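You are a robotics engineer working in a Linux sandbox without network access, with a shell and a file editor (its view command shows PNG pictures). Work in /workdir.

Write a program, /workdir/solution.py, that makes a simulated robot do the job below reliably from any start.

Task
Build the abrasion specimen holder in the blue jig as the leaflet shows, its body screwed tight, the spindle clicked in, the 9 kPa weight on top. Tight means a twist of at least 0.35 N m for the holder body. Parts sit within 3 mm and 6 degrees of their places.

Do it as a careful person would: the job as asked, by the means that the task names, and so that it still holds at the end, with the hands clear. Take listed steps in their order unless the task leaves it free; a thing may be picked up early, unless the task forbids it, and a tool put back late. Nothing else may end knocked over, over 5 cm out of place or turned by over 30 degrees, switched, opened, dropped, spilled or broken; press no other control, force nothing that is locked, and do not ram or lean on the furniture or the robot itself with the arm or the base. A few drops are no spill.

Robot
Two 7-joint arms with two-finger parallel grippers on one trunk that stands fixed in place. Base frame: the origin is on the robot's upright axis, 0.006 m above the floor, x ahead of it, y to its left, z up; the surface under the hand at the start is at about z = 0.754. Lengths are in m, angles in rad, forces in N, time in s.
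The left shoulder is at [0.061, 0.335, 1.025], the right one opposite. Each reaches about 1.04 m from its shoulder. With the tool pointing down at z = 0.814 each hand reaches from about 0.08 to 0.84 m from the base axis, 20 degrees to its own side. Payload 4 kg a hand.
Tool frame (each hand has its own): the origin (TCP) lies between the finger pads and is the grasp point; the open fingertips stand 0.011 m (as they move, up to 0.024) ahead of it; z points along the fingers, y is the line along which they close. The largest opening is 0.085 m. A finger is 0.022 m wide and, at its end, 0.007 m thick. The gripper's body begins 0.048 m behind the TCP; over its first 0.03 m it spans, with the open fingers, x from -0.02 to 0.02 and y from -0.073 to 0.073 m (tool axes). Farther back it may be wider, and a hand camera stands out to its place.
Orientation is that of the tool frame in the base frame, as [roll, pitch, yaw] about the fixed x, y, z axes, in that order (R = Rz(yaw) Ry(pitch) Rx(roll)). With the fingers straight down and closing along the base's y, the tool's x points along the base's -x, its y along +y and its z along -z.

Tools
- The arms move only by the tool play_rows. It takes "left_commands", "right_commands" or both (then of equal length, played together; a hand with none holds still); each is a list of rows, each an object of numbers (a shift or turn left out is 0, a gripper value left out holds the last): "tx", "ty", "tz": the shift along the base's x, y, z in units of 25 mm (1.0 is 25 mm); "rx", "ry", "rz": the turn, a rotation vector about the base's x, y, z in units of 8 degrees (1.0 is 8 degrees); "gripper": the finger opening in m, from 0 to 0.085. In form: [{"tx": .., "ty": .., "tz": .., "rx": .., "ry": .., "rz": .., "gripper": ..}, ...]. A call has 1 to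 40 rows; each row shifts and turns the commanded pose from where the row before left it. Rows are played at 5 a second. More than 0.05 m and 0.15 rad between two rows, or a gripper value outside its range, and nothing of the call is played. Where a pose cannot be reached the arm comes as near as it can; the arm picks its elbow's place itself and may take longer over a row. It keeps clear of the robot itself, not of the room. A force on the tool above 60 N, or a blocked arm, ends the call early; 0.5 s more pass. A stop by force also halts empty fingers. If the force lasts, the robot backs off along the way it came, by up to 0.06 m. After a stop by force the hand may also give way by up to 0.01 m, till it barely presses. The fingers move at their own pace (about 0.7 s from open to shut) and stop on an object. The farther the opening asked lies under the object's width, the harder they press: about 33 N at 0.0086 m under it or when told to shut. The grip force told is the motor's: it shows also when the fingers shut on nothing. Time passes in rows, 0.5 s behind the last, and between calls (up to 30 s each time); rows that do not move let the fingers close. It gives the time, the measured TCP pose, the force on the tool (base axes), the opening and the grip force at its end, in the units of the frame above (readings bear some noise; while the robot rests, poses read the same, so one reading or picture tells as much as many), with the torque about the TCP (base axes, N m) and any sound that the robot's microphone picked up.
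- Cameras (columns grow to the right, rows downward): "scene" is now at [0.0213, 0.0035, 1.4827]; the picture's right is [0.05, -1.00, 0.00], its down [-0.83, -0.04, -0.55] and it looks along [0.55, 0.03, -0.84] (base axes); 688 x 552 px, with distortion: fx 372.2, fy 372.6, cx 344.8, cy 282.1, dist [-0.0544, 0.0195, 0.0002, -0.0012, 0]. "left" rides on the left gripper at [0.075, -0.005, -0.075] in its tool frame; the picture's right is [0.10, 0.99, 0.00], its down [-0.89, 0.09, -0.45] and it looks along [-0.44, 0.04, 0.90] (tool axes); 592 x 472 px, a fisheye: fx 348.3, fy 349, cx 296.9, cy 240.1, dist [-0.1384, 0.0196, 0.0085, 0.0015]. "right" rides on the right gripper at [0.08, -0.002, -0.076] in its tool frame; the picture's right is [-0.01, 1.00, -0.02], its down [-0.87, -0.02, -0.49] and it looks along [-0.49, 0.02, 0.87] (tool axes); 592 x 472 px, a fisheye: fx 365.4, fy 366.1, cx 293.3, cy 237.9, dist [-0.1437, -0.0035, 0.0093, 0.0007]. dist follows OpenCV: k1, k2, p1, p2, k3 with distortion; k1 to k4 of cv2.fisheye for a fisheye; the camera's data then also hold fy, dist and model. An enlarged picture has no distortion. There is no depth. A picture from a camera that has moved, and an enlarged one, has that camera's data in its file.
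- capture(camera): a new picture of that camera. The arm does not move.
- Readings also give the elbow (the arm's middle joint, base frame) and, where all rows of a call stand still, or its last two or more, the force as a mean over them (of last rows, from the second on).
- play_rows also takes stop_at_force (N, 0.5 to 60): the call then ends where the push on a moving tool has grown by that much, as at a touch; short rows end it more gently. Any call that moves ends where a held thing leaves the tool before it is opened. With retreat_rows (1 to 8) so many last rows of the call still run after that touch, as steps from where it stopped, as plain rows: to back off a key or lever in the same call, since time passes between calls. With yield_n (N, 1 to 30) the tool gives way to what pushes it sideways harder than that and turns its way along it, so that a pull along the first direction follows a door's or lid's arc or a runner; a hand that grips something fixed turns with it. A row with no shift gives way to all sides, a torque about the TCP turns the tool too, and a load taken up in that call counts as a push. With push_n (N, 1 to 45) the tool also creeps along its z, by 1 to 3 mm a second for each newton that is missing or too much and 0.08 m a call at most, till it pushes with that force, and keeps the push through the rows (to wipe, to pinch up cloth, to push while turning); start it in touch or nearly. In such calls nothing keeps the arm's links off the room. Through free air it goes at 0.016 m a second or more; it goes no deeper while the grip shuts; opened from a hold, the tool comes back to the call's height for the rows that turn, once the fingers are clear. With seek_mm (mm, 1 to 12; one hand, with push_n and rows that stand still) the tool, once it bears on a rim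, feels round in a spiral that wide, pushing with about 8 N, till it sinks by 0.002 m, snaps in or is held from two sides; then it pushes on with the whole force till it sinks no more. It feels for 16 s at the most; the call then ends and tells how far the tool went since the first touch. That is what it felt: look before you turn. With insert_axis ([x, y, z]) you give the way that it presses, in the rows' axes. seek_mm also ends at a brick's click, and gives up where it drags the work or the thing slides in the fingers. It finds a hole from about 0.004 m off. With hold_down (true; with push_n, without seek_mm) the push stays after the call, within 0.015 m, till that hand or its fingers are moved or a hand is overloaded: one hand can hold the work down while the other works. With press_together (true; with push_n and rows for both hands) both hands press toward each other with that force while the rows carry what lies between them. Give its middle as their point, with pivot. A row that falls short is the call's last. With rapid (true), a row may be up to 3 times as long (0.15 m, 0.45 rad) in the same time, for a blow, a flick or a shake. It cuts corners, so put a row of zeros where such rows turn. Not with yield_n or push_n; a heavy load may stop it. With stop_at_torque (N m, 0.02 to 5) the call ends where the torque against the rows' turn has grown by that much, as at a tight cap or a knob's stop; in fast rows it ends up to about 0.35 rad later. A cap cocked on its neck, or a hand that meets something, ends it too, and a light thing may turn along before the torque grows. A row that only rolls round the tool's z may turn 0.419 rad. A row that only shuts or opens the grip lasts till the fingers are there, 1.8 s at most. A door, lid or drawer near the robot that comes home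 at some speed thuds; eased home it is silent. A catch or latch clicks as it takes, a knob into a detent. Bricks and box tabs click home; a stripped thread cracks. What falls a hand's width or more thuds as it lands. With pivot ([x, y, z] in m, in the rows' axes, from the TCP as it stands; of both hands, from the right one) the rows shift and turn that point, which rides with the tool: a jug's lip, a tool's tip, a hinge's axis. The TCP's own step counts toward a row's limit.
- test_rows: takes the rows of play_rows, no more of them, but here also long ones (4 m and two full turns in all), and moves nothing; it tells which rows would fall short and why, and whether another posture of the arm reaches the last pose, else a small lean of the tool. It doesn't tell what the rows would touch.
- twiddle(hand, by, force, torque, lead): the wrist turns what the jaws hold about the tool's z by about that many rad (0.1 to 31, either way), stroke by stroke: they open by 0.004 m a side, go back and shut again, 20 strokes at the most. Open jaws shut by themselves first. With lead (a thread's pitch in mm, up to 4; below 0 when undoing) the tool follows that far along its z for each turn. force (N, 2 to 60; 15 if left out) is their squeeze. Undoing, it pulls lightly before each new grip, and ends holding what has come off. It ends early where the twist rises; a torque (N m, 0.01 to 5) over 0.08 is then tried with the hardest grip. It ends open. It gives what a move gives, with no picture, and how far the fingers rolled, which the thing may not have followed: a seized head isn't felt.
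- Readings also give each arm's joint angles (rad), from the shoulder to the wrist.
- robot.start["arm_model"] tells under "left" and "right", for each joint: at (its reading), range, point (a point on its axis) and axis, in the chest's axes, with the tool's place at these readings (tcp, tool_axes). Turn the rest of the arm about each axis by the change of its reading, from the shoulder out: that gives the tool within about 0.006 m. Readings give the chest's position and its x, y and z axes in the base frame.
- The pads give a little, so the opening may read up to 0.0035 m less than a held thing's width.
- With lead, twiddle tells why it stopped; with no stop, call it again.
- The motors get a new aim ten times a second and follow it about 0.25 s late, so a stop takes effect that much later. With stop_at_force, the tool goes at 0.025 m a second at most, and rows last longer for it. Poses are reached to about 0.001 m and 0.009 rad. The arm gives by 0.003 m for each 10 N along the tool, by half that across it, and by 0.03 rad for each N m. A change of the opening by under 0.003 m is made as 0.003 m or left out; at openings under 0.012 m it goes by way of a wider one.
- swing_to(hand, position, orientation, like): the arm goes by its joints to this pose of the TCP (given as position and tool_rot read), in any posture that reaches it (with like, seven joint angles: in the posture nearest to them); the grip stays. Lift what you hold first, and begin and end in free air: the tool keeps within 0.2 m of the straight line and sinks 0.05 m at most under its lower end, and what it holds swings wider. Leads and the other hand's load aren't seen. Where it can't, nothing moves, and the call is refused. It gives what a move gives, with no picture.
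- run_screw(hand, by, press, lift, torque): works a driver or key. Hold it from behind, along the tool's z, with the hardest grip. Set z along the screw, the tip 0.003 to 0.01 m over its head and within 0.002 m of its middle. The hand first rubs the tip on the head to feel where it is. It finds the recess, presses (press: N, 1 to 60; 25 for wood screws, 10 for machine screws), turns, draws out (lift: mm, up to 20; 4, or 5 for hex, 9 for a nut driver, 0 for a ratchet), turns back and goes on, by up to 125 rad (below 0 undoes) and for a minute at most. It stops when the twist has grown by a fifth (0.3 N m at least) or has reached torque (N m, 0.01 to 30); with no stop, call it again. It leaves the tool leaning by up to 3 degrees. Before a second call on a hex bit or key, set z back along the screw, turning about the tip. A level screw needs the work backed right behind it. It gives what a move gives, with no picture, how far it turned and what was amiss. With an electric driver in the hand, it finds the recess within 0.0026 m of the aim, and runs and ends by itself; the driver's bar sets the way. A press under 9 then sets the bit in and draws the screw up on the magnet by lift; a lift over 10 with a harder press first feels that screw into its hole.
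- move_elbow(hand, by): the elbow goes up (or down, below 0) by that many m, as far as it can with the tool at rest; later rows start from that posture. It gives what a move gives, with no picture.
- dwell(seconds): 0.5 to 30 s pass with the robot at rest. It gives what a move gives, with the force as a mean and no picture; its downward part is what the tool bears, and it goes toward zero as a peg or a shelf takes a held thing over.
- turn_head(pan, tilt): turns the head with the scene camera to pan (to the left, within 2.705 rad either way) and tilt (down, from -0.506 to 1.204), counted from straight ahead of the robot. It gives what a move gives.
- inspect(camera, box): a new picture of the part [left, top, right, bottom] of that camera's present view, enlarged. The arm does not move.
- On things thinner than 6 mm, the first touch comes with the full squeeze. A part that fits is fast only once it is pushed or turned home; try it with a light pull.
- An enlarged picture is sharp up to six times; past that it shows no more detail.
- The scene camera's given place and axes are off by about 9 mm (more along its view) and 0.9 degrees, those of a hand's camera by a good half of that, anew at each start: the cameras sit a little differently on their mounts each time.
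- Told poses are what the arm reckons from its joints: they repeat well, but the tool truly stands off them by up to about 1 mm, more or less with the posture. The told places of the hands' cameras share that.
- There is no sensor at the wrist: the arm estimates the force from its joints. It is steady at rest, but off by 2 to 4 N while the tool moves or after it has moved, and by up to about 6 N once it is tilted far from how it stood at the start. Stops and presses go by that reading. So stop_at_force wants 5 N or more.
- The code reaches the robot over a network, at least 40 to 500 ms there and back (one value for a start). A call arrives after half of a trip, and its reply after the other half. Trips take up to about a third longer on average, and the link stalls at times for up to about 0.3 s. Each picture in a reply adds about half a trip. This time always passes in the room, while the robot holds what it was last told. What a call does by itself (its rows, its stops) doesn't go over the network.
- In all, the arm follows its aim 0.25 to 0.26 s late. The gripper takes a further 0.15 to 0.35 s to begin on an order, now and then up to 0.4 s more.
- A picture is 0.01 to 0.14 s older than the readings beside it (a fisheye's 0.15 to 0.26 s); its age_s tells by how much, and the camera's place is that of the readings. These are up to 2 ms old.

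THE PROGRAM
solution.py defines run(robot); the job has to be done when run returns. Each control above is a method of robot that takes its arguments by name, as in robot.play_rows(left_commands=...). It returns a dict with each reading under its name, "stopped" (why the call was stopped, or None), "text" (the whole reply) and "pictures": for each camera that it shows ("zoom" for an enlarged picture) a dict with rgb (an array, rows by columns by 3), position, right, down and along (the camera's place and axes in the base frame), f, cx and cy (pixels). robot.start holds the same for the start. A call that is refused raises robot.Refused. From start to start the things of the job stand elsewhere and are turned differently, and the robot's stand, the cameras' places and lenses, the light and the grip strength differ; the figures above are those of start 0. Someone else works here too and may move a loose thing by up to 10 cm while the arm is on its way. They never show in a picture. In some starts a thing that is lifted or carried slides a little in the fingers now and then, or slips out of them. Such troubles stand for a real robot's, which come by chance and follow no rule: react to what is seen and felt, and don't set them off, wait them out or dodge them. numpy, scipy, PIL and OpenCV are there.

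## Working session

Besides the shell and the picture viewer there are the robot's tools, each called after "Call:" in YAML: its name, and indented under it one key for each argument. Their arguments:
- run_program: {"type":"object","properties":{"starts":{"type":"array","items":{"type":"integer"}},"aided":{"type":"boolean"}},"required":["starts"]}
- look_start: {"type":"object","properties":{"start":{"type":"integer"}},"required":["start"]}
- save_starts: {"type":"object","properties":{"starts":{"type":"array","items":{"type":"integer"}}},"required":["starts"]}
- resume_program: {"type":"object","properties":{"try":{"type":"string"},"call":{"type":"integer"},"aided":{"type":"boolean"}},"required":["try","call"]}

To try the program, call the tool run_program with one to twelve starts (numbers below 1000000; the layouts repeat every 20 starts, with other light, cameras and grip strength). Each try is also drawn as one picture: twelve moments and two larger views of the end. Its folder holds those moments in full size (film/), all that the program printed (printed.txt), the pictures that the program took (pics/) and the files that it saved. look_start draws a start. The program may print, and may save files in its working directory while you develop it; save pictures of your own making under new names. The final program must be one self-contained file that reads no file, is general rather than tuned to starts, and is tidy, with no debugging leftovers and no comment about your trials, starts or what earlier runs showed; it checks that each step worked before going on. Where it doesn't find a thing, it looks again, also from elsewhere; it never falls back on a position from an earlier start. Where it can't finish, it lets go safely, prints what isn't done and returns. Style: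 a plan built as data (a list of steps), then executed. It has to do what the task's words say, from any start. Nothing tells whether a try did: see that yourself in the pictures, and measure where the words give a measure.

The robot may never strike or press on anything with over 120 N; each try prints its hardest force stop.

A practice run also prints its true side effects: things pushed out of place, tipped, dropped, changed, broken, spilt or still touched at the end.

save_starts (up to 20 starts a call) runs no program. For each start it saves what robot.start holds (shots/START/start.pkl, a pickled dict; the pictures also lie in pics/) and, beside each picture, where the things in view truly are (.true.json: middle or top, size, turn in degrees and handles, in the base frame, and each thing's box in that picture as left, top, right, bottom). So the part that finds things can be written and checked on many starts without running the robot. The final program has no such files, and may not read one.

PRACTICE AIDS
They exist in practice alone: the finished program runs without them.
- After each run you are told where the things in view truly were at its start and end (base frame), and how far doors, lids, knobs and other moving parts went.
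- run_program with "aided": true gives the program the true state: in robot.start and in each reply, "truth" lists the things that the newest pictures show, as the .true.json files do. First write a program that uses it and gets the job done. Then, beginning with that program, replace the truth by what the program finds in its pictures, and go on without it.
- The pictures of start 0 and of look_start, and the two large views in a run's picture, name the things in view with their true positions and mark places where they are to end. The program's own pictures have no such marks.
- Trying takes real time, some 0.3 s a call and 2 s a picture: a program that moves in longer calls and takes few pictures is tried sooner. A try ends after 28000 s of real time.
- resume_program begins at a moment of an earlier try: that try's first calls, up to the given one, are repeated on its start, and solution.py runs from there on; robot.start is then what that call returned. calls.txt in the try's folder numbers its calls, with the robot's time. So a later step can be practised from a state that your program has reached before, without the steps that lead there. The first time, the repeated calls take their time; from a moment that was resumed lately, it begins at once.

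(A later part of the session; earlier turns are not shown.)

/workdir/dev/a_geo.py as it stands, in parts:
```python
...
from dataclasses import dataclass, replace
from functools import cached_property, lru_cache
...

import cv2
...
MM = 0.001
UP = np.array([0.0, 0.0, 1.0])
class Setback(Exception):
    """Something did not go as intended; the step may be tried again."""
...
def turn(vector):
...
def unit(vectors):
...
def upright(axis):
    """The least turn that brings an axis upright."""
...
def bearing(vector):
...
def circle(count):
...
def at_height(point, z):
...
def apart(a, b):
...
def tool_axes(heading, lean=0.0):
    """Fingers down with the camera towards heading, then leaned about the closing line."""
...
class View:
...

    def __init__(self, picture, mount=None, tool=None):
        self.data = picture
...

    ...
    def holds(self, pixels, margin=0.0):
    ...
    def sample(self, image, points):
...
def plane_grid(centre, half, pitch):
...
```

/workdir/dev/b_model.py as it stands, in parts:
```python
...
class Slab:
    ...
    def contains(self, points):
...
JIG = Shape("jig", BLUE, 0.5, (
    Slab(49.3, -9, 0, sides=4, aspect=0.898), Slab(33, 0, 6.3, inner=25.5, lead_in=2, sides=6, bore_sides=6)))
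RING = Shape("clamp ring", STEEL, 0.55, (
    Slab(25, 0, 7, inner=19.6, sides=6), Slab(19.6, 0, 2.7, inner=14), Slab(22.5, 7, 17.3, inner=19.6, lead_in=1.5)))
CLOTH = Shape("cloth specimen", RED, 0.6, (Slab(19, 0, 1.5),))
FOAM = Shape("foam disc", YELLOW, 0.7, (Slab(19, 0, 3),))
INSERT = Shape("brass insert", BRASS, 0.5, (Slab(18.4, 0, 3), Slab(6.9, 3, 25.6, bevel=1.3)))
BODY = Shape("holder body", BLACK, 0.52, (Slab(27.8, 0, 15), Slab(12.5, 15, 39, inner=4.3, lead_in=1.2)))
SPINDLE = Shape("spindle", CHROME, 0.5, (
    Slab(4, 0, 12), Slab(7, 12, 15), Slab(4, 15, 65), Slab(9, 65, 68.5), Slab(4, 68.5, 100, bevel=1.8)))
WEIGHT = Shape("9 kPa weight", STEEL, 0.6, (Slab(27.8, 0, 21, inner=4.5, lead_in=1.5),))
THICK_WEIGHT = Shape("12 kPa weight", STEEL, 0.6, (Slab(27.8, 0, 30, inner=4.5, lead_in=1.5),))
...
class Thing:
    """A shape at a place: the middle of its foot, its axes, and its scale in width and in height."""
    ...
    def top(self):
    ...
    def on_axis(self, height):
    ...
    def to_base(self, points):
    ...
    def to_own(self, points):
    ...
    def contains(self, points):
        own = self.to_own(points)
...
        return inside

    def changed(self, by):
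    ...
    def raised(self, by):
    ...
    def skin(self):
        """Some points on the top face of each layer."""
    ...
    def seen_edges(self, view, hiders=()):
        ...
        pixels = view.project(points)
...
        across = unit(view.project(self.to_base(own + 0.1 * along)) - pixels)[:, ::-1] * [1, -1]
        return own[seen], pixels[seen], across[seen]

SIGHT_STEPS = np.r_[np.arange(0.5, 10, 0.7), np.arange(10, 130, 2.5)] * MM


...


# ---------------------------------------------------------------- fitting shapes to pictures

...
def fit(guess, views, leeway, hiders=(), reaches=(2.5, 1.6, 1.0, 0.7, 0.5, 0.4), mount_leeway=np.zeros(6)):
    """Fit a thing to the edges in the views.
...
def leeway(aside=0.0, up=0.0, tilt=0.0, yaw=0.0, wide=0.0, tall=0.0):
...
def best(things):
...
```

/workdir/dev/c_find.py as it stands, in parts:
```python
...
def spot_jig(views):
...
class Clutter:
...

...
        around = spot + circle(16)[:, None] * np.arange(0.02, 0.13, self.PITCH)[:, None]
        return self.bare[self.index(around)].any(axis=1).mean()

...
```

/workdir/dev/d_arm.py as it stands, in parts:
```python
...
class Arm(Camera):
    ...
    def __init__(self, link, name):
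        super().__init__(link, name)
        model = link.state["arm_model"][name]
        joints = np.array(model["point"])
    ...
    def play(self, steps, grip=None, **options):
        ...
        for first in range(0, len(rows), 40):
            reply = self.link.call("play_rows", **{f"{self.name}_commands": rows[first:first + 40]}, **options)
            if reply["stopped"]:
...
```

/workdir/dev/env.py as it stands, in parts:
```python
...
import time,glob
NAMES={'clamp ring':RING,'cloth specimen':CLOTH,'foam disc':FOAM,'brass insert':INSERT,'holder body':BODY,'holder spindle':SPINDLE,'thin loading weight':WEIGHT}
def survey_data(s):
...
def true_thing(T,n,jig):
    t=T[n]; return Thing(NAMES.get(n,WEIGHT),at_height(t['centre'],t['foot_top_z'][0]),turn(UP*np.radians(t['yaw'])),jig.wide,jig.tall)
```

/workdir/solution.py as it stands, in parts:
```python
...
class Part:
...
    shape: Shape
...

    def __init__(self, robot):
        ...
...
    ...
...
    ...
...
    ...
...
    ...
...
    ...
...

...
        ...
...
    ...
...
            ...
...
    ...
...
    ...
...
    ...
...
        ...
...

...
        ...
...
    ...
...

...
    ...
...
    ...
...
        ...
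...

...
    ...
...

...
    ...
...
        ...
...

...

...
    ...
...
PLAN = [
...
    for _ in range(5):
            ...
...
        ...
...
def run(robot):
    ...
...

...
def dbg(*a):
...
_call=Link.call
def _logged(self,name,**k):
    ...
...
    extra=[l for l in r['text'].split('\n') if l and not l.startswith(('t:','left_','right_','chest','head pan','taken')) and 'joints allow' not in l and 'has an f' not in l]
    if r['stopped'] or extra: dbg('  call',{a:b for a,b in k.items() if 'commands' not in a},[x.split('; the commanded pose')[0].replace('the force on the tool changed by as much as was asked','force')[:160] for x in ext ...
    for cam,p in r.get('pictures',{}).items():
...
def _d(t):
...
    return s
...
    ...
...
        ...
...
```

```bash
cd /workdir && cat > dev/e_bench.py <<'EOF'
# ---------------------------------------------------------------- the workplace

@dataclass(frozen=True)
class Part:
    """How a part is handled; lengths are nominal mm."""
    shape: Shape
    width: float                    # between the fingers
    grip: float                     # height of the fingertips on the part
    base: Shape                     # what it comes to rest on
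    seat: float                     # how high on that its foot rests
    slack: float = 1.5              # how much higher it may stop and still count as seated
    perches: tuple = (0, 10, 12)    # heights over the table at which it may stand, the usual one first
    soft: bool = False
    rival: Shape = None             # what it could be mistaken for


HEADINGS = np.arange(36) * np.pi / 18
LEANS = (0.0, 0.15, -0.15, 0.3, -0.3, 0.45, 0.6, 0.75)
VANTAGES = ((0.36, 0.0, 1.0), (0.48, -0.15, 1.1), (0.3, 0.15, 0.9))    # x of the parked hands, head pan, head tilt
JIG_FLOOR = 10


class Bench:
    """What is known of the workplace, and how the hands get about in it."""

    def __init__(self, robot):
        self.link = Link(robot)
        self.head = Camera(self.link, "scene")
        self.arms = [Arm(self.link, name) for name in ("left", "right")]
        self.cameras = [self.head, *self.arms]
        self.park_height = max(arm.tool.position[2] for arm in self.arms) + 0.08
        self.vantages = itertools.cycle(VANTAGES)
        self.vantage = next(self.vantages)
        self.jig = None
        self.clutter = None
        self.offsets = {}           # calibrated arm: where it finds the jig, from self.jig
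        self.places = {}            # shape: where it was last seen lying
        self.stack = {JIG: 0.0}     # shape: height of its foot over the floor of the jig's pocket
        self.heights = []           # measured scales in height, with their weights
        self.tiles = {}             # camera: its enlarged views of the table since the last survey
        self.tight = False

    @property
    def table(self):
        return self.jig.on_axis(-JIG_FLOOR)[2]

    def in_jig(self, shape, height, arm=None):
        return replace(self.jig, shape=shape, foot=self.jig.foot + self.offsets.get(arm, 0) + UP * height)

    def built(self, arm=None):
        return [self.in_jig(shape, height, arm) for shape, height in self.stack.items()]

    def seat(self, part, arm=None):
        return self.in_jig(part.shape, self.stack[part.base] + part.seat * self.jig.tall * MM, arm)

    def summit(self, arm):
        return max((thing.top for thing in self.built(arm)), key=lambda top: top[2])

    def note(self, thing, weight):
        """Remember where a part lies; all parts share one scale in height, so learn that too."""
        self.places[thing.shape] = thing
        self.heights.append((thing.tall, weight * min(thing.shape.height, 30)**2))
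        self.jig = replace(self.jig, tall=np.average([h[0] for h in self.heights], weights=[h[1] for h in self.heights]))
        self.clutter.account_for(self.built() + list(self.places.values()))

    # ------------------------------------------------------------ getting about

    def cleared(self, tool, held=None):
        """The pose, raised as far as the clutter needs."""
        points = np.vstack([tool.hull()] + ([tool.carrying(held).hull()] if held else []))
        return tool.raised(max(self.clutter.depth(points, 0.012).max() + 0.012, 0))

    def travel(self, arm, goal):
        """Up, across and down, as low as the clutter allows."""
        start = arm.tool
        height = max(self.cleared(pose.raised(self.table - pose.position[2]), arm.held).position[2]
                     for pose in arm.path(start, goal, 0.012))
        stations = [arm.within_reach(pose.at_least(height)) for pose in (start, goal) if pose.position[2] < height]
        for pose in stations + [goal]:
            arm.move(pose, **({"pace": 0.03} if arm.held else {"grip": goal.opening}))

    def park(self, arm):
        position = np.array([self.vantage[0], 0.45 * arm.side, self.park_height])
        if np.linalg.norm(arm.tool.position - position) > 0.01:
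            arm.move(arm.within_reach(arm.tool.at_least(min(arm.tool.position[2] + 0.12, self.park_height))))
            if arm.tool.position[2] < self.park_height - 0.03:
                arm.move(arm.within_reach(arm.tool.at_least(self.park_height)))
            arm.move(Tool(position, tool_axes(bearing(position - WORK_CENTRE), -0.4)))

    def crowding(self, tool):
        hull = tool.hull()
        return sum(np.clip(self.clutter.depth(hull, margin) + 0.005, 0, 0.03).sum() * weight
                   for margin, weight in ((0.0, 1.0), (0.012, 1.0), (0.024, 0.3)))

    def awkwardness(self, arm, tool):
        """What speaks against a pose: clutter, the arm's limits, the robot's trunk."""
        spare = min(arm.spare_reach(tool), arm.spare_reach(tool.raised(0.08)))
        roll = abs(arm.roll(tool))
        if spare < 0 or roll > ROLL_LIMIT:
            return np.inf
        across_trunk = -arm.side * tool.position[1] - 0.7 * (tool.position[0] - 0.3)
        near_trunk = 0.17 - tool.hull()[:, 0].min()
        return (self.crowding(tool) + 0.2 * max(roll - 2.3, 0) + 0.5 * max(0.1 - spare, 0)
                + 10 * max(across_trunk, 0) + 10 * max(near_trunk, 0))

    def grasp_pose(self, part, thing, heading, lean=0.0):
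        """The open hand round a thing; heading and lean count as if the thing stood upright."""
        width = part.width * thing.wide * MM
        axes = upright(thing.axes[:, 2]).T @ tool_axes(heading, lean)
        tips = thing.on_axis(part.grip + (0 if part.soft else 6 * abs(np.sin(lean))))
        shut = Tool(tips - axes @ [-0.005 * np.sign(lean), 0, tip_lead(width)], axes, width)
        shut = shut.raised(max(self.table + 1.5 * MM - shut.hull()[:, 2].min(), 0))
        return replace(shut, opening=max(width + 0.014, 0.028))

    def choose_grasp(self, part, thing):
        """The arm, heading and lean that suit both taking the thing and putting it in the jig."""
        options = []
        for arm, lean in itertools.product(self.offsets, LEANS):
            taking, putting = ([self.awkwardness(arm, self.grasp_pose(part, place, heading, lean))
                                for heading in HEADINGS] for place in (thing, self.seat(part, arm)))
            options.append((min(taking) + min(putting) + 3 * abs(lean), arm, HEADINGS[np.argmin(taking)], lean))
        cost, *choice = min(options, key=lambda option: option[0])
        if cost == np.inf:
            raise Setback(f"the {part.shape.name} is out of reach")
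        return choice

    def hand_over_jig(self):
        """An arm whose camera looks down on what is built; one is brought there if none is."""
        for arm in self.offsets:
            if apart(arm.tool.position, self.jig.foot) < 0.05:
                return arm
        options = [(arm, arm.within_reach(Tool(self.summit(arm) + UP * 0.14, tool_axes(heading))))
                   for arm in self.offsets for heading in HEADINGS]
        arm, pose = min(options, key=lambda option: self.awkwardness(option[0], option[1].raised(-0.09)))
        self.travel(arm, self.cleared(pose))
        return arm

    # ------------------------------------------------------------ looking

    def stand_back(self):
        for arm in self.arms:
            self.park(arm)
        if not np.allclose(self.link.state["head pan, tilt"], self.vantage[1:], atol=0.02):
            self.link.call("turn_head", pan=self.vantage[1], tilt=self.vantage[2])
        self.tiles = {}
        return [camera.look() for camera in self.cameras]

    def map_clutter(self):
        self.clutter = Clutter([camera.wide for camera in self.cameras], self.jig, self.table)
        self.clutter.account_for(self.built() + list(self.places.values()))

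    def survey(self):
        self.stand_back()
        self.map_clutter()

    def confirm(self, camera, part, guess):
        """The guess, tried in an enlarged view; its match is zero if the part's rival explains that view better."""
        view = camera.look_at(guess, 0.035)

        def fitted(thing, room):
            return fit(slide(thing, view, 0.012, self.built(), open_yaws(thing)), [view],
                       leeway(aside=2, yaw=0.1, wide=room, tall=0.05 + room), self.built(), reaches=(2.5, 1.6, 1.0, 0.7))

        thing = fitted(guess, 0.015)
        if part.rival and fitted(replace(guess, shape=part.rival, tall=1.0), 0.06).match > thing.match:
            return replace(thing, match=0.0)
        return thing

    def sightings(self, part):
        """Things that may be the part: at its last place, then all over the table as each camera shows it."""
        if part.shape in self.places:
            yield self.confirm(self.head, part, self.places[part.shape])
        centre = at_height(WORK_CENTRE, self.table)
        spots = [spot for spot in plane_grid(centre, 0.6, 0.1)[2:-2].reshape(-1, 3) if self.clutter.openness(spot) > 0.1]
        standing = self.in_jig(part.shape, (part.perches[0] - JIG_FLOOR) * self.jig.tall * MM)
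        for camera in self.cameras:
            if camera not in self.tiles:
                areas = [plane_grid(centre + [x, y, 0], 0.24, 0.24) for x in (-0.2, 0.2) for y in (-0.4, 0, 0.4)]
                self.tiles[camera] = [camera.enlarge(np.vstack([area, area[1:] + UP * 0.05])) for area in areas]
            guesses = [guess for guess in candidates(standing, self.tiles[camera], spots)
                       if guess.match > 0.15 and self.clutter.openness(guess.foot) > 0.45]
            guesses.sort(key=lambda guess: -guess.match)
            for group in ([g for g in guesses[:3] if g.match > 0.75 * guesses[0].match], guesses[1:5]):
                if group:
                    yield best(self.confirm(camera, part, guess) for guess in group)

    def find(self, part):
        for thing in self.sightings(part):
            if thing.proven:
                self.note(thing, 0.05)
                return replace(thing, wide=self.jig.wide, tall=self.jig.tall)
        self.vantage = next(self.vantages)
        raise Setback(f"the {part.shape.name} is nowhere to be seen")

    def measure(self, arm, part, guess, grasp):
        """The part's exact pose, from beside the grasp and from over it; the hand stays over it."""
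        over = arm.within_reach(grasp.raised(guess.hull()[:, 2].max() + 0.03 - grasp.hull()[:, 2].min()))
        sides = [arm.within_reach(self.cleared(over.shifted(side * over.axes[:, 1] + UP * 0.02))) for side in (-0.08, 0.08)]
        views = []
        for pose in (min(sides, key=lambda p: p.position[2] - 2 * apart(p.position, over.position)), over):
            self.travel(arm, pose)
            views.append(arm.look_at(guess, 0.03))
        thing = locate(guess, views, self.built(arm))
        perches = self.table + np.array(part.perches) * self.jig.tall * MM + self.offsets[arm][2]
        perch = perches[np.argmin(abs(perches - thing.foot[2]))]
        if thing.match and thing.tilt < 0.08 and abs(perch - thing.foot[2]) < 2.5 * MM:
            thing = replace(thing, foot=at_height(thing.middle, perch), axes=upright(thing.axes[:, 2]) @ thing.axes)
            thing = fit(thing, views, leeway(aside=1, up=0.3, tilt=0.003, yaw=0.03, wide=0.005, tall=0.03), self.built(arm))
        if not thing.proven:
            raise Setback(f"the {part.shape.name} is not where it was seen")
        self.note(thing, 1.0)
        return thing


EOF
cat > dev/f_steps.py <<'EOF'
# ---------------------------------------------------------------- getting ready

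# wrist roll, height over the jig and shift to the side of each view that calibrates a hand's camera
CALIBRATION_VIEWS = ((2.4, 0.2, 0.08), (2.4, 0.2, -0.08), (2.4, 0.1, 0.0), (0.9, 0.13, 0.0),
                     (-0.9, 0.13, 0.0), (-2.4, 0.2, 0.06), (-2.4, 0.1, 0.0))


def find_jig(bench, _):
    for rough in spot_jig(bench.stand_back())[:4]:
        views = [camera.look_at(rough, 0.04) for camera in bench.cameras]
        jig = best(jig_in(view, rough) for view in views)
        if jig.proven:
            bench.jig = replace(jig, foot=rough.foot)
            for view in views:
                align(view, bench.jig)
            return
    bench.vantage = next(bench.vantages)
    raise Setback("the jig is nowhere to be seen")


def calibrate(bench, arm):
    """Fit the hand camera's mount and the jig to views from all round, and take the jig's height by touch."""
    jig, views = bench.jig, []
    for roll, height, aside in CALIBRATION_VIEWS:
        axes = tool_axes(bearing(jig.foot - arm.shoulder) + arm.side * roll)
        pose = Tool(jig.foot + UP * height + axes @ [0.7 * abs(aside), aside, 0], axes)
        bench.travel(arm, arm.within_reach(bench.cleared(arm.within_reach(pose))))
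        views.append(arm.look_at(jig, 0.025))
    arm.mount[:] = 0
    jig = fit(jig, views, leeway(aside=20, up=20, yaw=0.1, wide=0.1, tall=0.06), mount_leeway=MOUNT_LEEWAY,
              reaches=(20, 14, 10, 7, 5, 3.5, 2.5, 1.6, 1.0, 0.7, 0.5, 0.5))
    if not jig.proven:
        raise Setback(f"the {arm.name} camera's views of the jig do not agree")
    touch = min((Tool(jig.foot + UP * tip_lead(0.02), tool_axes(heading), 0.02) for heading in HEADINGS),
                key=lambda pose: bench.awkwardness(arm, pose) + 0.02 * abs(arm.roll(pose) - arm.roll(arm.tool)))
    bench.travel(arm, touch.raised(0.025))
    if not arm.go(touch.raised(-0.02), pace=1.2 * MM, stop_at_force=7):
        raise Setback("the floor of the jig's pocket was not felt")
    error = arm.tool.position[2] - touch.position[2]
    arm.mount[:3] += UP * error @ views[-1].camera()[1]
    return jig.raised(error)


def calibrate_hands(bench, _):
    for arm in sorted(bench.arms, key=lambda a: apart(a.shoulder, bench.jig.foot)):
        if arm not in bench.offsets and arm.spare_reach(Tool(bench.jig.foot + UP * 0.12, tool_axes(0))) > 0:
            bench.survey()
            jig = calibrate(bench, arm)
            if not bench.offsets:
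                bench.jig = replace(jig, tall=1.0)
                bench.stand_back()
                for camera in bench.cameras:
                    if camera is not arm:
                        align(camera.look_at(jig, 0.04), jig)
            bench.offsets[arm] = jig.foot - bench.jig.foot


def take_stock(bench, _):
    """Find all parts now, so that the hands keep clear of them; one that is missed is sought again in its turn."""
    bench.survey()
    for part in dict.fromkeys(step.part for step in PLAN if step.part):
        try:
            bench.find(part)
        except Setback as setback:
            print(f"Taking stock: {setback}.")


# ---------------------------------------------------------------- handling parts

def fetch(bench, part):
    """Find the part and lift it; returns the arm that holds it."""
    bench.survey()
    guess = bench.find(part)
    arm, heading, lean = bench.choose_grasp(part, guess)
    thing = bench.measure(arm, part, guess, bench.grasp_pose(part, guess, heading, lean))
    grasp = bench.grasp_pose(part, thing, heading, lean)
    arm.move(grasp.raised(thing.hull()[:, 2].max() + 0.008 - grasp.hull()[:, 2].min()), pace=0.015)
    arm.move(grasp, pace=0.005, stop_at_force=10)
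    arm.settle(grasp)
    width = part.width * thing.wide * MM
    for beyond in (3.2, 0.0, -3.1) if part.soft else (-10.0,):
        arm.grip(width + beyond * MM)
    arm.held = arm.tool.holding(thing)
    if not feels_held(arm, part):
        raise Setback(f"the fingers did not close on the {part.shape.name}")
    arm.move(arm.tool.raised(0.02), pace=0.004)
    return arm


def feels_held(arm, part):
    return arm.held is not None and abs(arm.tool.opening - part.width * arm.held.wide * MM) < 4.5 * MM


def see_in_hand(bench, arm, part):
    """Look how the part sits between the fingers now; returns whether it has slid."""
    expected, built = arm.load, bench.built(arm)
    view = arm.look_at(expected, 0.02)
    stiff = 0.0 if part.soft else 1.0
    seen = fit(expected, [view], leeway(aside=1, up=0.3 * stiff, tilt=0.005 * stiff, yaw=0.02), built)
    tipped = [expected.turned(arm.tool.axes[:, 1] * angle * stiff, arm.tool.position).raised(rise * stiff)
              for angle in np.linspace(-0.24, 0.24, 9) for rise in np.linspace(-0.009, 0.006, 6)]
    slid = best(slide(thing, view, 0.012, built) for thing in tipped[:1 if part.soft else None])
    slid = fit(slid, [view], leeway(aside=2, up=2 * stiff, tilt=0.04 * stiff, yaw=0.05), built)
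    if slid.match > seen.match + 0.05:
        seen = slid
    if seen.match < 0.8 * part.shape.proof:
        raise Setback(f"the {part.shape.name} is not seen between the fingers")
    arm.held = arm.tool.holding(seen)
    return np.linalg.norm(seen.foot - expected.foot) > 2 * MM


def line_up(bench, arm, part):
    """Bring the held part just over its place; returns the pose in which it would be seated."""
    seat, summit = bench.seat(part, arm), bench.summit(arm)
    yaws = seat.yaw + HEADINGS[::6 if part.shape.slabs[0].sides else 1]

    def cost(yaw):
        pose = arm.tool.putting(arm.held, seat.foot, yaw)
        return bench.awkwardness(arm, pose) + 0.02 * abs(arm.roll(pose) - arm.roll(arm.tool))

    yaw = min(yaws, key=cost)
    for _ in range(4):
        bench.travel(arm, arm.tool.putting(arm.held, summit + UP * 0.02, yaw))
        if not see_in_hand(bench, arm, part):
            break
    hover = arm.tool.putting(arm.held, summit + UP * 0.004, yaw)
    if part.soft:
        hover = hover.raised(summit[2] + 1.2 * MM - hover.hull()[:, 2].min())
    arm.move(hover, pace=0.005)
    arm.settle(hover, arm.held.foot)
    return arm.tool.putting(arm.held, seat.foot, yaw)


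def lower(bench, arm, part):
    """Lower the held part till it rests, feeling round for the way in where it stops short."""
    for _ in range(3):
        seated = line_up(bench, arm, part)

        def is_down():
            return arm.tool.position[2] < seated.position[2] + part.slack * MM

        arm.go(seated.raised(-0.004), pace=1.6 * MM, stop_at_force=7)
        if not is_down():
            arm.rest(2, push_n=10, seek_mm=3, insert_axis=[0, 0, -1])
        if is_down():
            return
        arm.move(arm.tool.raised(0.02), pace=0.005)
    raise Setback(f"the {part.shape.name} does not go down into its place")


def release(arm, part):
    arm.grip(part.width * arm.held.wide * MM + (0 if part.soft else 0.014))
    arm.held = None
    arm.move(arm.tool.raised(0.05), pace=0.015)


def set_in(bench, part):
    arm = fetch(bench, part)
    lower(bench, arm, part)
    release(arm, part)


def lay_in(bench, part):
    """The fingers do not fit into the ring beside a disc, so they let it go right over the rim."""
    arm = fetch(bench, part)
    line_up(bench, arm, part)
    release(arm, part)


def click_in(bench, part):
    arm = fetch(bench, part)
    bench.link.sounds.clear()
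    lower(bench, arm, part)
    for push in (15, 30, 45):
        if not bench.link.sounds:
            arm.rest(5, push_n=push, insert_axis=[0, 0, -1])
    arm.rest(3)
    release(arm, part)


def free_sector(bench, arm, part):
    """The pose from which the hand can turn the part farthest clockwise, that angle, and what speaks against it."""
    thing = bench.seat(part, arm)
    poses = [bench.grasp_pose(part, thing, bearing(thing.foot - arm.shoulder) + roll) for roll in np.arange(-2.6, 2.65, 0.1)]
    costs = ndimage.maximum_filter1d([bench.awkwardness(arm, pose) for pose in poses], 11, mode="constant", cval=np.inf)
    runs, _ = ndimage.label(costs <= costs.min() + 0.08)
    longest = np.flatnonzero(runs == np.bincount(runs, runs > 0).argmax())
    return poses[min(longest[-1] + 5, len(poses) - 1)], 0.1 * (len(longest) + 9), costs.min()


def screw_tight(bench, part):
    arm, start, sweep, _ = min(((arm, *free_sector(bench, arm, part)) for arm in bench.offsets),
                               key=lambda o: o[3] - 0.1 * o[2] + apart(o[0].tool.position, bench.jig.foot))
    for other in bench.arms:
        if other is not arm:
            bench.park(other)
    bench.travel(arm, start.raised(0.055))
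    arm.move(start, pace=0.005, stop_at_force=10)
    arm.settle(start)
    width = part.width * bench.jig.wide * MM

    def stroke(angle, pace, torque):
        """Grip, turn clockwise, let go and turn back; returns whether the twist rose to the torque."""
        arm.grip(width - 0.01)
        resisted, turned = arm.spin(-angle, pace, stop_at_torque=torque)
        arm.grip(width + 0.008)
        arm.spin(turned, 0.41)
        return resisted

    for _ in range(int(45 / sweep)):
        if stroke(sweep, 0.35, 0.5):
            stroke(1.0, 0.04, 0.75)
            bench.tight = stroke(0.5, 0.04, 0.55)
        if bench.tight:
            break
    arm.move(arm.tool.raised(0.06), pace=0.015)


def let_go(bench, part):
    """Set down what a hand still holds, on a free piece of the table, and open the hands."""
    for arm in bench.arms:
        if feels_held(arm, part):
            spot = bench.clutter.free_spot(arm.tool.position)
            pose = min((arm.tool.putting(arm.held, spot, yaw) for yaw in HEADINGS), key=lambda p: bench.awkwardness(arm, p))
            bench.travel(arm, pose.raised(0.03))
            arm.go(pose.raised(-0.01), pace=2 * MM, stop_at_force=7)
        arm.held = None
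        arm.grip(max(arm.tool.opening + 0.012, 0.03))


# ---------------------------------------------------------------- checks

def sits_in_place(bench, part):
    arm = bench.hand_over_jig()
    seat = bench.seat(part, arm)
    view = arm.look_at(seat, 0.02)
    others = [thing for thing in bench.built(arm) if thing.shape is not part.shape]
    seen = fit(seat, [view], leeway(aside=1, up=1, tilt=0.02, yaw=0.03), others)
    coloured = view.sample(view.mask(part.shape.colour), seen.skin()).mean() > 0.35
    return seen.proven and coloured and np.linalg.norm(seen.middle - seat.middle) < 3 * MM and seen.tilt < 0.09


def lies_in_ring(bench, part):
    """Whether the disc's colour covers the floor of the ring, but not its rim."""
    arm = bench.hand_over_jig()
    seat, ring = bench.seat(part, arm), bench.in_jig(RING, 0, arm)
    view = arm.look_at(ring, 0.02)
    floor = seat.to_base(np.vstack([radius * circle(24) for radius in (5, 11, 16)]) + UP * part.shape.height)
    floor = floor[in_sight(view, floor, [ring])]
    rim = ring.to_base(22 * circle(48) + UP * RING.height)
    mask = view.mask(part.shape.colour)
    return view.sample(mask, floor).mean() > 0.9 and view.sample(mask, rim).mean() < 0.08


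def is_clicked_in(bench, part):
    return bool(bench.link.sounds) and sits_in_place(bench, part)


# ---------------------------------------------------------------- the plan

@dataclass(frozen=True)
class Step:
    says: str
    do: Callable
    check: Callable
    part: Part = None


DISC_PERCHES = (24, 0, 10, 12)

PLAN = [
    Step("find the jig", find_jig, lambda bench, _: bench.jig is not None),
    Step("calibrate the hands on the jig", calibrate_hands, lambda bench, _: bool(bench.offsets)),
    Step("take stock of the parts", take_stock, lambda bench, _: bool(bench.places)),
    Step("seat the clamp ring in the jig", set_in, sits_in_place,
         Part(RING, width=45, grip=8.5, base=JIG, seat=0)),
    Step("lay the cloth specimen in the ring", lay_in, lies_in_ring,
         Part(CLOTH, width=38, grip=-3, base=RING, seat=2.7, perches=DISC_PERCHES, soft=True)),
    Step("lay the foam disc on the cloth", lay_in, lies_in_ring,
         Part(FOAM, width=38, grip=-3, base=CLOTH, seat=1.5, perches=DISC_PERCHES, soft=True)),
    Step("set the brass insert on the foam", set_in, sits_in_place,
         Part(INSERT, width=14, grip=13, base=FOAM, seat=3)),
    Step("set the holder body on the ring", set_in, sits_in_place,
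         Part(BODY, width=56, grip=3, base=RING, seat=14.4)),
    Step("screw the holder body tight", screw_tight, lambda bench, part: bench.tight and sits_in_place(bench, part),
         Part(BODY, width=56, grip=2, base=RING, seat=10.2)),
    Step("click the spindle into the body", click_in, is_clicked_in,
         Part(SPINDLE, width=8, grip=70, base=BODY, seat=26.6, slack=4, perches=(15, 12, 17, 0))),
    Step("put the 9 kPa weight on the spindle", set_in, sits_in_place,
         Part(WEIGHT, width=56, grip=4, base=SPINDLE, seat=68.5, slack=4, rival=THICK_WEIGHT)),
]


def carry_out(step, bench):
    """Try a step until its check holds; returns whether it does."""
    for _ in range(5):
        try:
            try:
                step.do(bench, step.part)
            except Setback as setback:
                print(f"While trying to {step.says}: {setback}.")
                let_go(bench, step.part)
                if bench.jig:
                    bench.survey()
            if step.check(bench, step.part):
                if step.part:
                    bench.stack[step.part.shape] = bench.seat(step.part).foot[2] - bench.jig.foot[2]
                    bench.clutter.account_for(bench.built())
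                return True
        except Setback as setback:
            print(f"While checking on the step to {step.says}: {setback}.")
    return False


def run(robot):
    bench = Bench(robot)
    left_over = list(itertools.dropwhile(lambda step: carry_out(step, bench), PLAN))
    try:
        for arm in bench.arms:
            bench.park(arm)
    except Setback as setback:
        print(f"While clearing the hands: {setback}.")
    print("Not done: " + "; ".join(step.says for step in left_over) + "." if left_over else "The holder is built.")
EOF
python - <<'EOF'
s=open('/workdir/dev/a_geo.py').read()
s=s.replace('from functools import cached_property, lru_cache\n','from functools import cached_property, lru_cache\nfrom typing import Callable\n')
open('/workdir/dev/a_geo.py','w').write(s)
s=open('/workdir/dev/b_model.py').read()
s=s.replace('''        sight = points[:, None] + unit(eye - points)[:, None] * SIGHT_STEPS[:, None]
        seen = view.holds(pixels, 4)
        for body in (self, *hiders, *([view.tool] if view.tool else [])):
            seen &= ~body.contains(sight).any(axis=1)
''','''        seen = view.holds(pixels, 4) & in_sight(view, points, (self, *hiders))
''')
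s=s.replace('''np.arange(10, 130, 2.5)] * MM
''','''np.arange(10, 130, 2.5)] * MM


def in_sight(view, points, hiders):
    """Which points are hidden neither by the hiders nor by the fingers of the hand that looks."""
    sight = points[:, None] + unit(view.camera()[0] - points)[:, None] * SIGHT_STEPS[:, None]
    return ~np.any([body.contains(sight) for body in (*hiders, view.tool) if body], axis=(0, 2))
''')
s=s.replace('''        own = self.to_own(points)
        return np.any([slab.contains(own) for slab in self.shape.slabs], axis=0)
''','''        own = self.to_own(points)
        inside = (own[..., 2] < self.shape.height) & (abs(own[..., 0]) < self.shape.radius)
        own = own[inside]
        inside[inside] = np.any([slab.contains(own) for slab in self.shape.slabs], axis=0)
        return inside
''')
open('/workdir/dev/b_model.py','w').write(s)
s=open('/workdir/dev/c_find.py').read()
s=s.replace('''    def in_the_open(self, spot):
        """Whether bare table shows on most sides of a spot, as it does not round a picture on the leaflet."""''','''    def openness(self, spot):
        """On what share of its sides a spot has bare table; small for a picture on the leaflet."""''').replace('.any(axis=1).mean() > 0.45','.any(axis=1).mean()')
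open('/workdir/dev/c_find.py','w').write(s)
EOF
cat > dev/z_dbg.py <<'EOF'


# ======== dev logging
import pickle as _pk, time as _tm, traceback as _tb
np.set_printoptions(precision=2,suppress=True,linewidth=200)
_N=[0]; TRUTH={}; _T=[0]; _B=[None]
_TN={'clamp ring':'clamp ring','cloth specimen':'cloth specimen','foam disc':'foam disc','brass insert':'brass insert','holder body':'holder body','spindle':'holder spindle','9 kPa weight':'thin loading weight'}
def dbg(*a):
    with open('dbg.txt','a') as f: print(f'[{_N[0]} t{_T[0]:.0f} c{_tm.process_time():.0f}]',*a,file=f)
_call=Link.call
def _logged(self,name,**k):
    r=_call(self,name,**k); _N[0]+=1; _T[0]=self.state['t']
    for t in r.get('truth') or []: TRUTH[t['name']]=dict(t,n=_N[0])
    extra=[l for l in r['text'].split('\n') if l and not l.startswith(('t:','left_','right_','chest','head pan','taken')) and 'joints allow' not in l and 'has an f' not in l]
    if r['stopped'] or extra: dbg('  call',{a:b for a,b in k.items() if 'commands' not in a},[x.split('; the commanded pose')[0].replace('the force on the tool changed by as much as was asked','force')[:160] for x in extra])
    for cam,p in r.get('pictures',{}).items():
        d=dict(p); d['rgb']=cv2.imencode('.png',p['rgb'])[1]
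        b=_B[0]; mount={c.name:c.mount.copy() for c in b.cameras}[k['camera']] if b else None
        with open('log.pks','ab') as f: _pk.dump(dict(n=_N[0],cam=k.get('camera'),kind=cam,pic=d,mount=mount,state={a:b for a,b in self.state.items() if a not in('pictures','arm_model','text')}),f)
    return r
Link.call=_logged
def _tup(t): return None if t is None else (t.shape.name,t.foot,t.axes,t.wide,t.tall,t.match)
def _keep(tag,**k):
    with open('log.pks','ab') as f: _pk.dump(dict(n=_N[0],tag=tag,**k),f)
def _d(t):
    T=TRUTH.get(_TN.get(t.shape.name)); s=f'{t.shape.name} m{t.match:.2f} at {np.round(t.foot*1000,1)} tilt {np.degrees(t.tilt):.1f} w{t.wide:.3f} t{t.tall:.3f}'
    if T and T['n']>=_N[0]-3: s+=f" err {np.round((t.middle-T['centre'])*1000,1)} ttilt {T['tilt']} h{T['size'][2]}"
    return s
def _hook(owner,name,show):
    f=getattr(owner,name) if owner else globals()[name]
    def g(*a,**k):
        r=f(*a,**k); show(r,*a,**k); return r
    if owner: setattr(owner,name,g)
    else: globals()[name]=g
_FITS=[]
_hook(None,'fit',lambda r,*a,**k:_FITS.append(r))
_hook(Bench,'__init__',lambda r,b,*a:_B.__setitem__(0,b))
_hook(Bench,'confirm',lambda r,b,c,p,g:dbg('confirm',c.name,'g%.2f'%g.match,_d(r)))
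_hook(None,'locate',lambda r,g,*a:(dbg('locate',_d(r)),_keep('locate',guess=_tup(g),thing=_tup(r))))
_hook(Bench,'measure',lambda r,*a:(dbg('measure',_d(r)),_keep('measure',thing=_tup(r))))
_hook(Bench,'choose_grasp',lambda r,b,p,t:dbg('grasp',r[0].name,'hd %.2f lean %.2f'%(r[1],r[2]),'awk %.2f'%b.awkwardness(r[0],b.grasp_pose(p,t,r[1],r[2]))))
_hook(None,'calibrate',lambda r,b,a:dbg('calib',a.name,_d(r),'yaw %.3f'%r.yaw,'mount',a.mount*1000))
_hook(None,'see_in_hand',lambda r,b,a,p:(dbg('inhand',r,_d(a.load),'held',a.held.foot*1000,'near %.2f wide %.2f'%(_FITS[-2].match,_FITS[-1].match)),_keep('inhand',thing=_tup(a.load))))
_hook(None,'lower',lambda r,b,a,p:dbg('lowered',(a.load.foot-b.seat(p,a).foot)*1000,a.read('contact_force')))
_hook(None,'free_sector',lambda r,b,a,p:dbg('sector',a.name,'roll %.2f sweep %.2f cost %.2f'%(a.roll(r[0]),r[1],r[2])))
_hook(Arm,'spin',lambda r,a,angle,pace,**k:k and dbg('spin',angle,r,a.read('ft_torque')[2],a.read('grasp_force')))
_release=release
def release(arm,part):
    dbg('release',arm.read('contact_force'),arm.tool.opening); _release(arm,part)
_carry=carry_out
def _state(b):
    return dict(jig=_tup(b.jig),mounts={c.name:c.mount.copy() for c in b.cameras},offsets={a.name:o for a,o in b.offsets.items()},places=[_tup(t) for t in b.places.values()],stack={s.name:h for s,h in b.stack.items()},heights=list(b.heights),park=b.park_height)
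def carry_out(step,bench):
    dbg('==',step.says); _keep('state',says=step.says,bench=_state(bench))
    def do(b,p):
        try: step.do(b,p)
        except Setback as e: dbg('SETBACK',e,[f.name for f in _tb.extract_tb(e.__traceback__) if f.name!='g'][1:]); raise
    def check(b,p):
        k=len(_FITS)
        try: r=step.check(b,p)
        except Setback as e: dbg('SETBACK in check',e); raise
        T=p and TRUTH.get(_TN[p.shape.name])
        dbg('check',r,(_d(_FITS[-1])+' off %s'%((_FITS[-1].middle-b.seat(p).middle)*1000)) if len(_FITS)>k else (T and (T['centre'],T['tilt'],T['foot_top_z'],T['n'])))
        return r
    return _carry(replace(step,do=do,check=check),bench)
def resume(robot,S,says):
    shapes={s.name:s for s in (JIG,RING,CLOTH,FOAM,INSERT,BODY,SPINDLE,WEIGHT)}
    mk=lambda t:Thing(shapes[t[0]],*t[1:])
    robot.start['pictures']={c:robot.capture(camera=c)['pictures'][c] for c in('scene','left','right')}; _N[0]+=3
    b=Bench(robot); b.jig=mk(S['jig']); b.park_height=S['park']; b.heights=S['heights']
    for c in b.cameras: c.mount[:]=S['mounts'][c.name]
    b.offsets={a:S['offsets'][a.name] for a in b.arms if a.name in S['offsets']}
    b.places={mk(t).shape:mk(t) for t in S['places']}; b.stack={shapes[n]:h for n,h in S['stack'].items()}
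    b.survey()
    return b,PLAN[[s.says for s in PLAN].index(says):]
EOF
cat > dev/mk.sh <<'EOF'
cd /workdir; cat dev/a_geo.py dev/b_model.py dev/c_find.py dev/d_arm.py dev/e_bench.py dev/f_steps.py dev/z_dbg.py - > solution.py; python -m pyflakes solution.py 2>/dev/null | grep -v redefinition; python -c "import solution"
EOF
sed -i "s/'c_find','d_arm')/'c_find','d_arm','e_bench','f_steps')/" dev/env.py
sh dev/mk.sh </dev/null; python - <<'EOF'
import pickle
print(list(pickle.load(open('/workdir/shots/0/start.pkl','rb'))))
EOF
```

```text
['stopped', 'text', 't', 'left_position', 'left_tool_rot', 'left_contact_force', 'left_ft_torque', 'left_grip_width', 'left_grasp_force', 'left_joint angles', 'left_elbow', 'right_position', 'right_tool_rot', 'right_contact_force', 'right_ft_torque', 'right_grip_width', 'right_grasp_force', 'right_joint angles', 'right_elbow', 'chest position', 'chest axes', 'head pan, tilt', 'pictures', 'arm_model']
```

```bash
cd /workdir && wc -l dev/*.py solution.py && cat dev/mk.sh
```

```text
   174 dev/a_geo.py
   290 dev/b_model.py
    41 dev/base0.py
   160 dev/c_find.py
   234 dev/d_arm.py
   214 dev/e_bench.py
    15 dev/env.py
   323 dev/f_steps.py
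    56 dev/ld.py
    14 dev/mont.py
     6 dev/show.py
    81 dev/x_arm0.py
    56 dev/x_exp1.py
    24 dev/x_jig0.py
    75 dev/z_dbg.py
  1470 solution.py
  3233 total
cd /workdir; cat dev/a_geo.py dev/b_model.py dev/c_find.py dev/d_arm.py dev/e_bench.py dev/f_steps.py dev/z_dbg.py - > solution.py; python -m pyflakes solution.py 2>/dev/null | grep -v redefinition; python -c "import solution"
```

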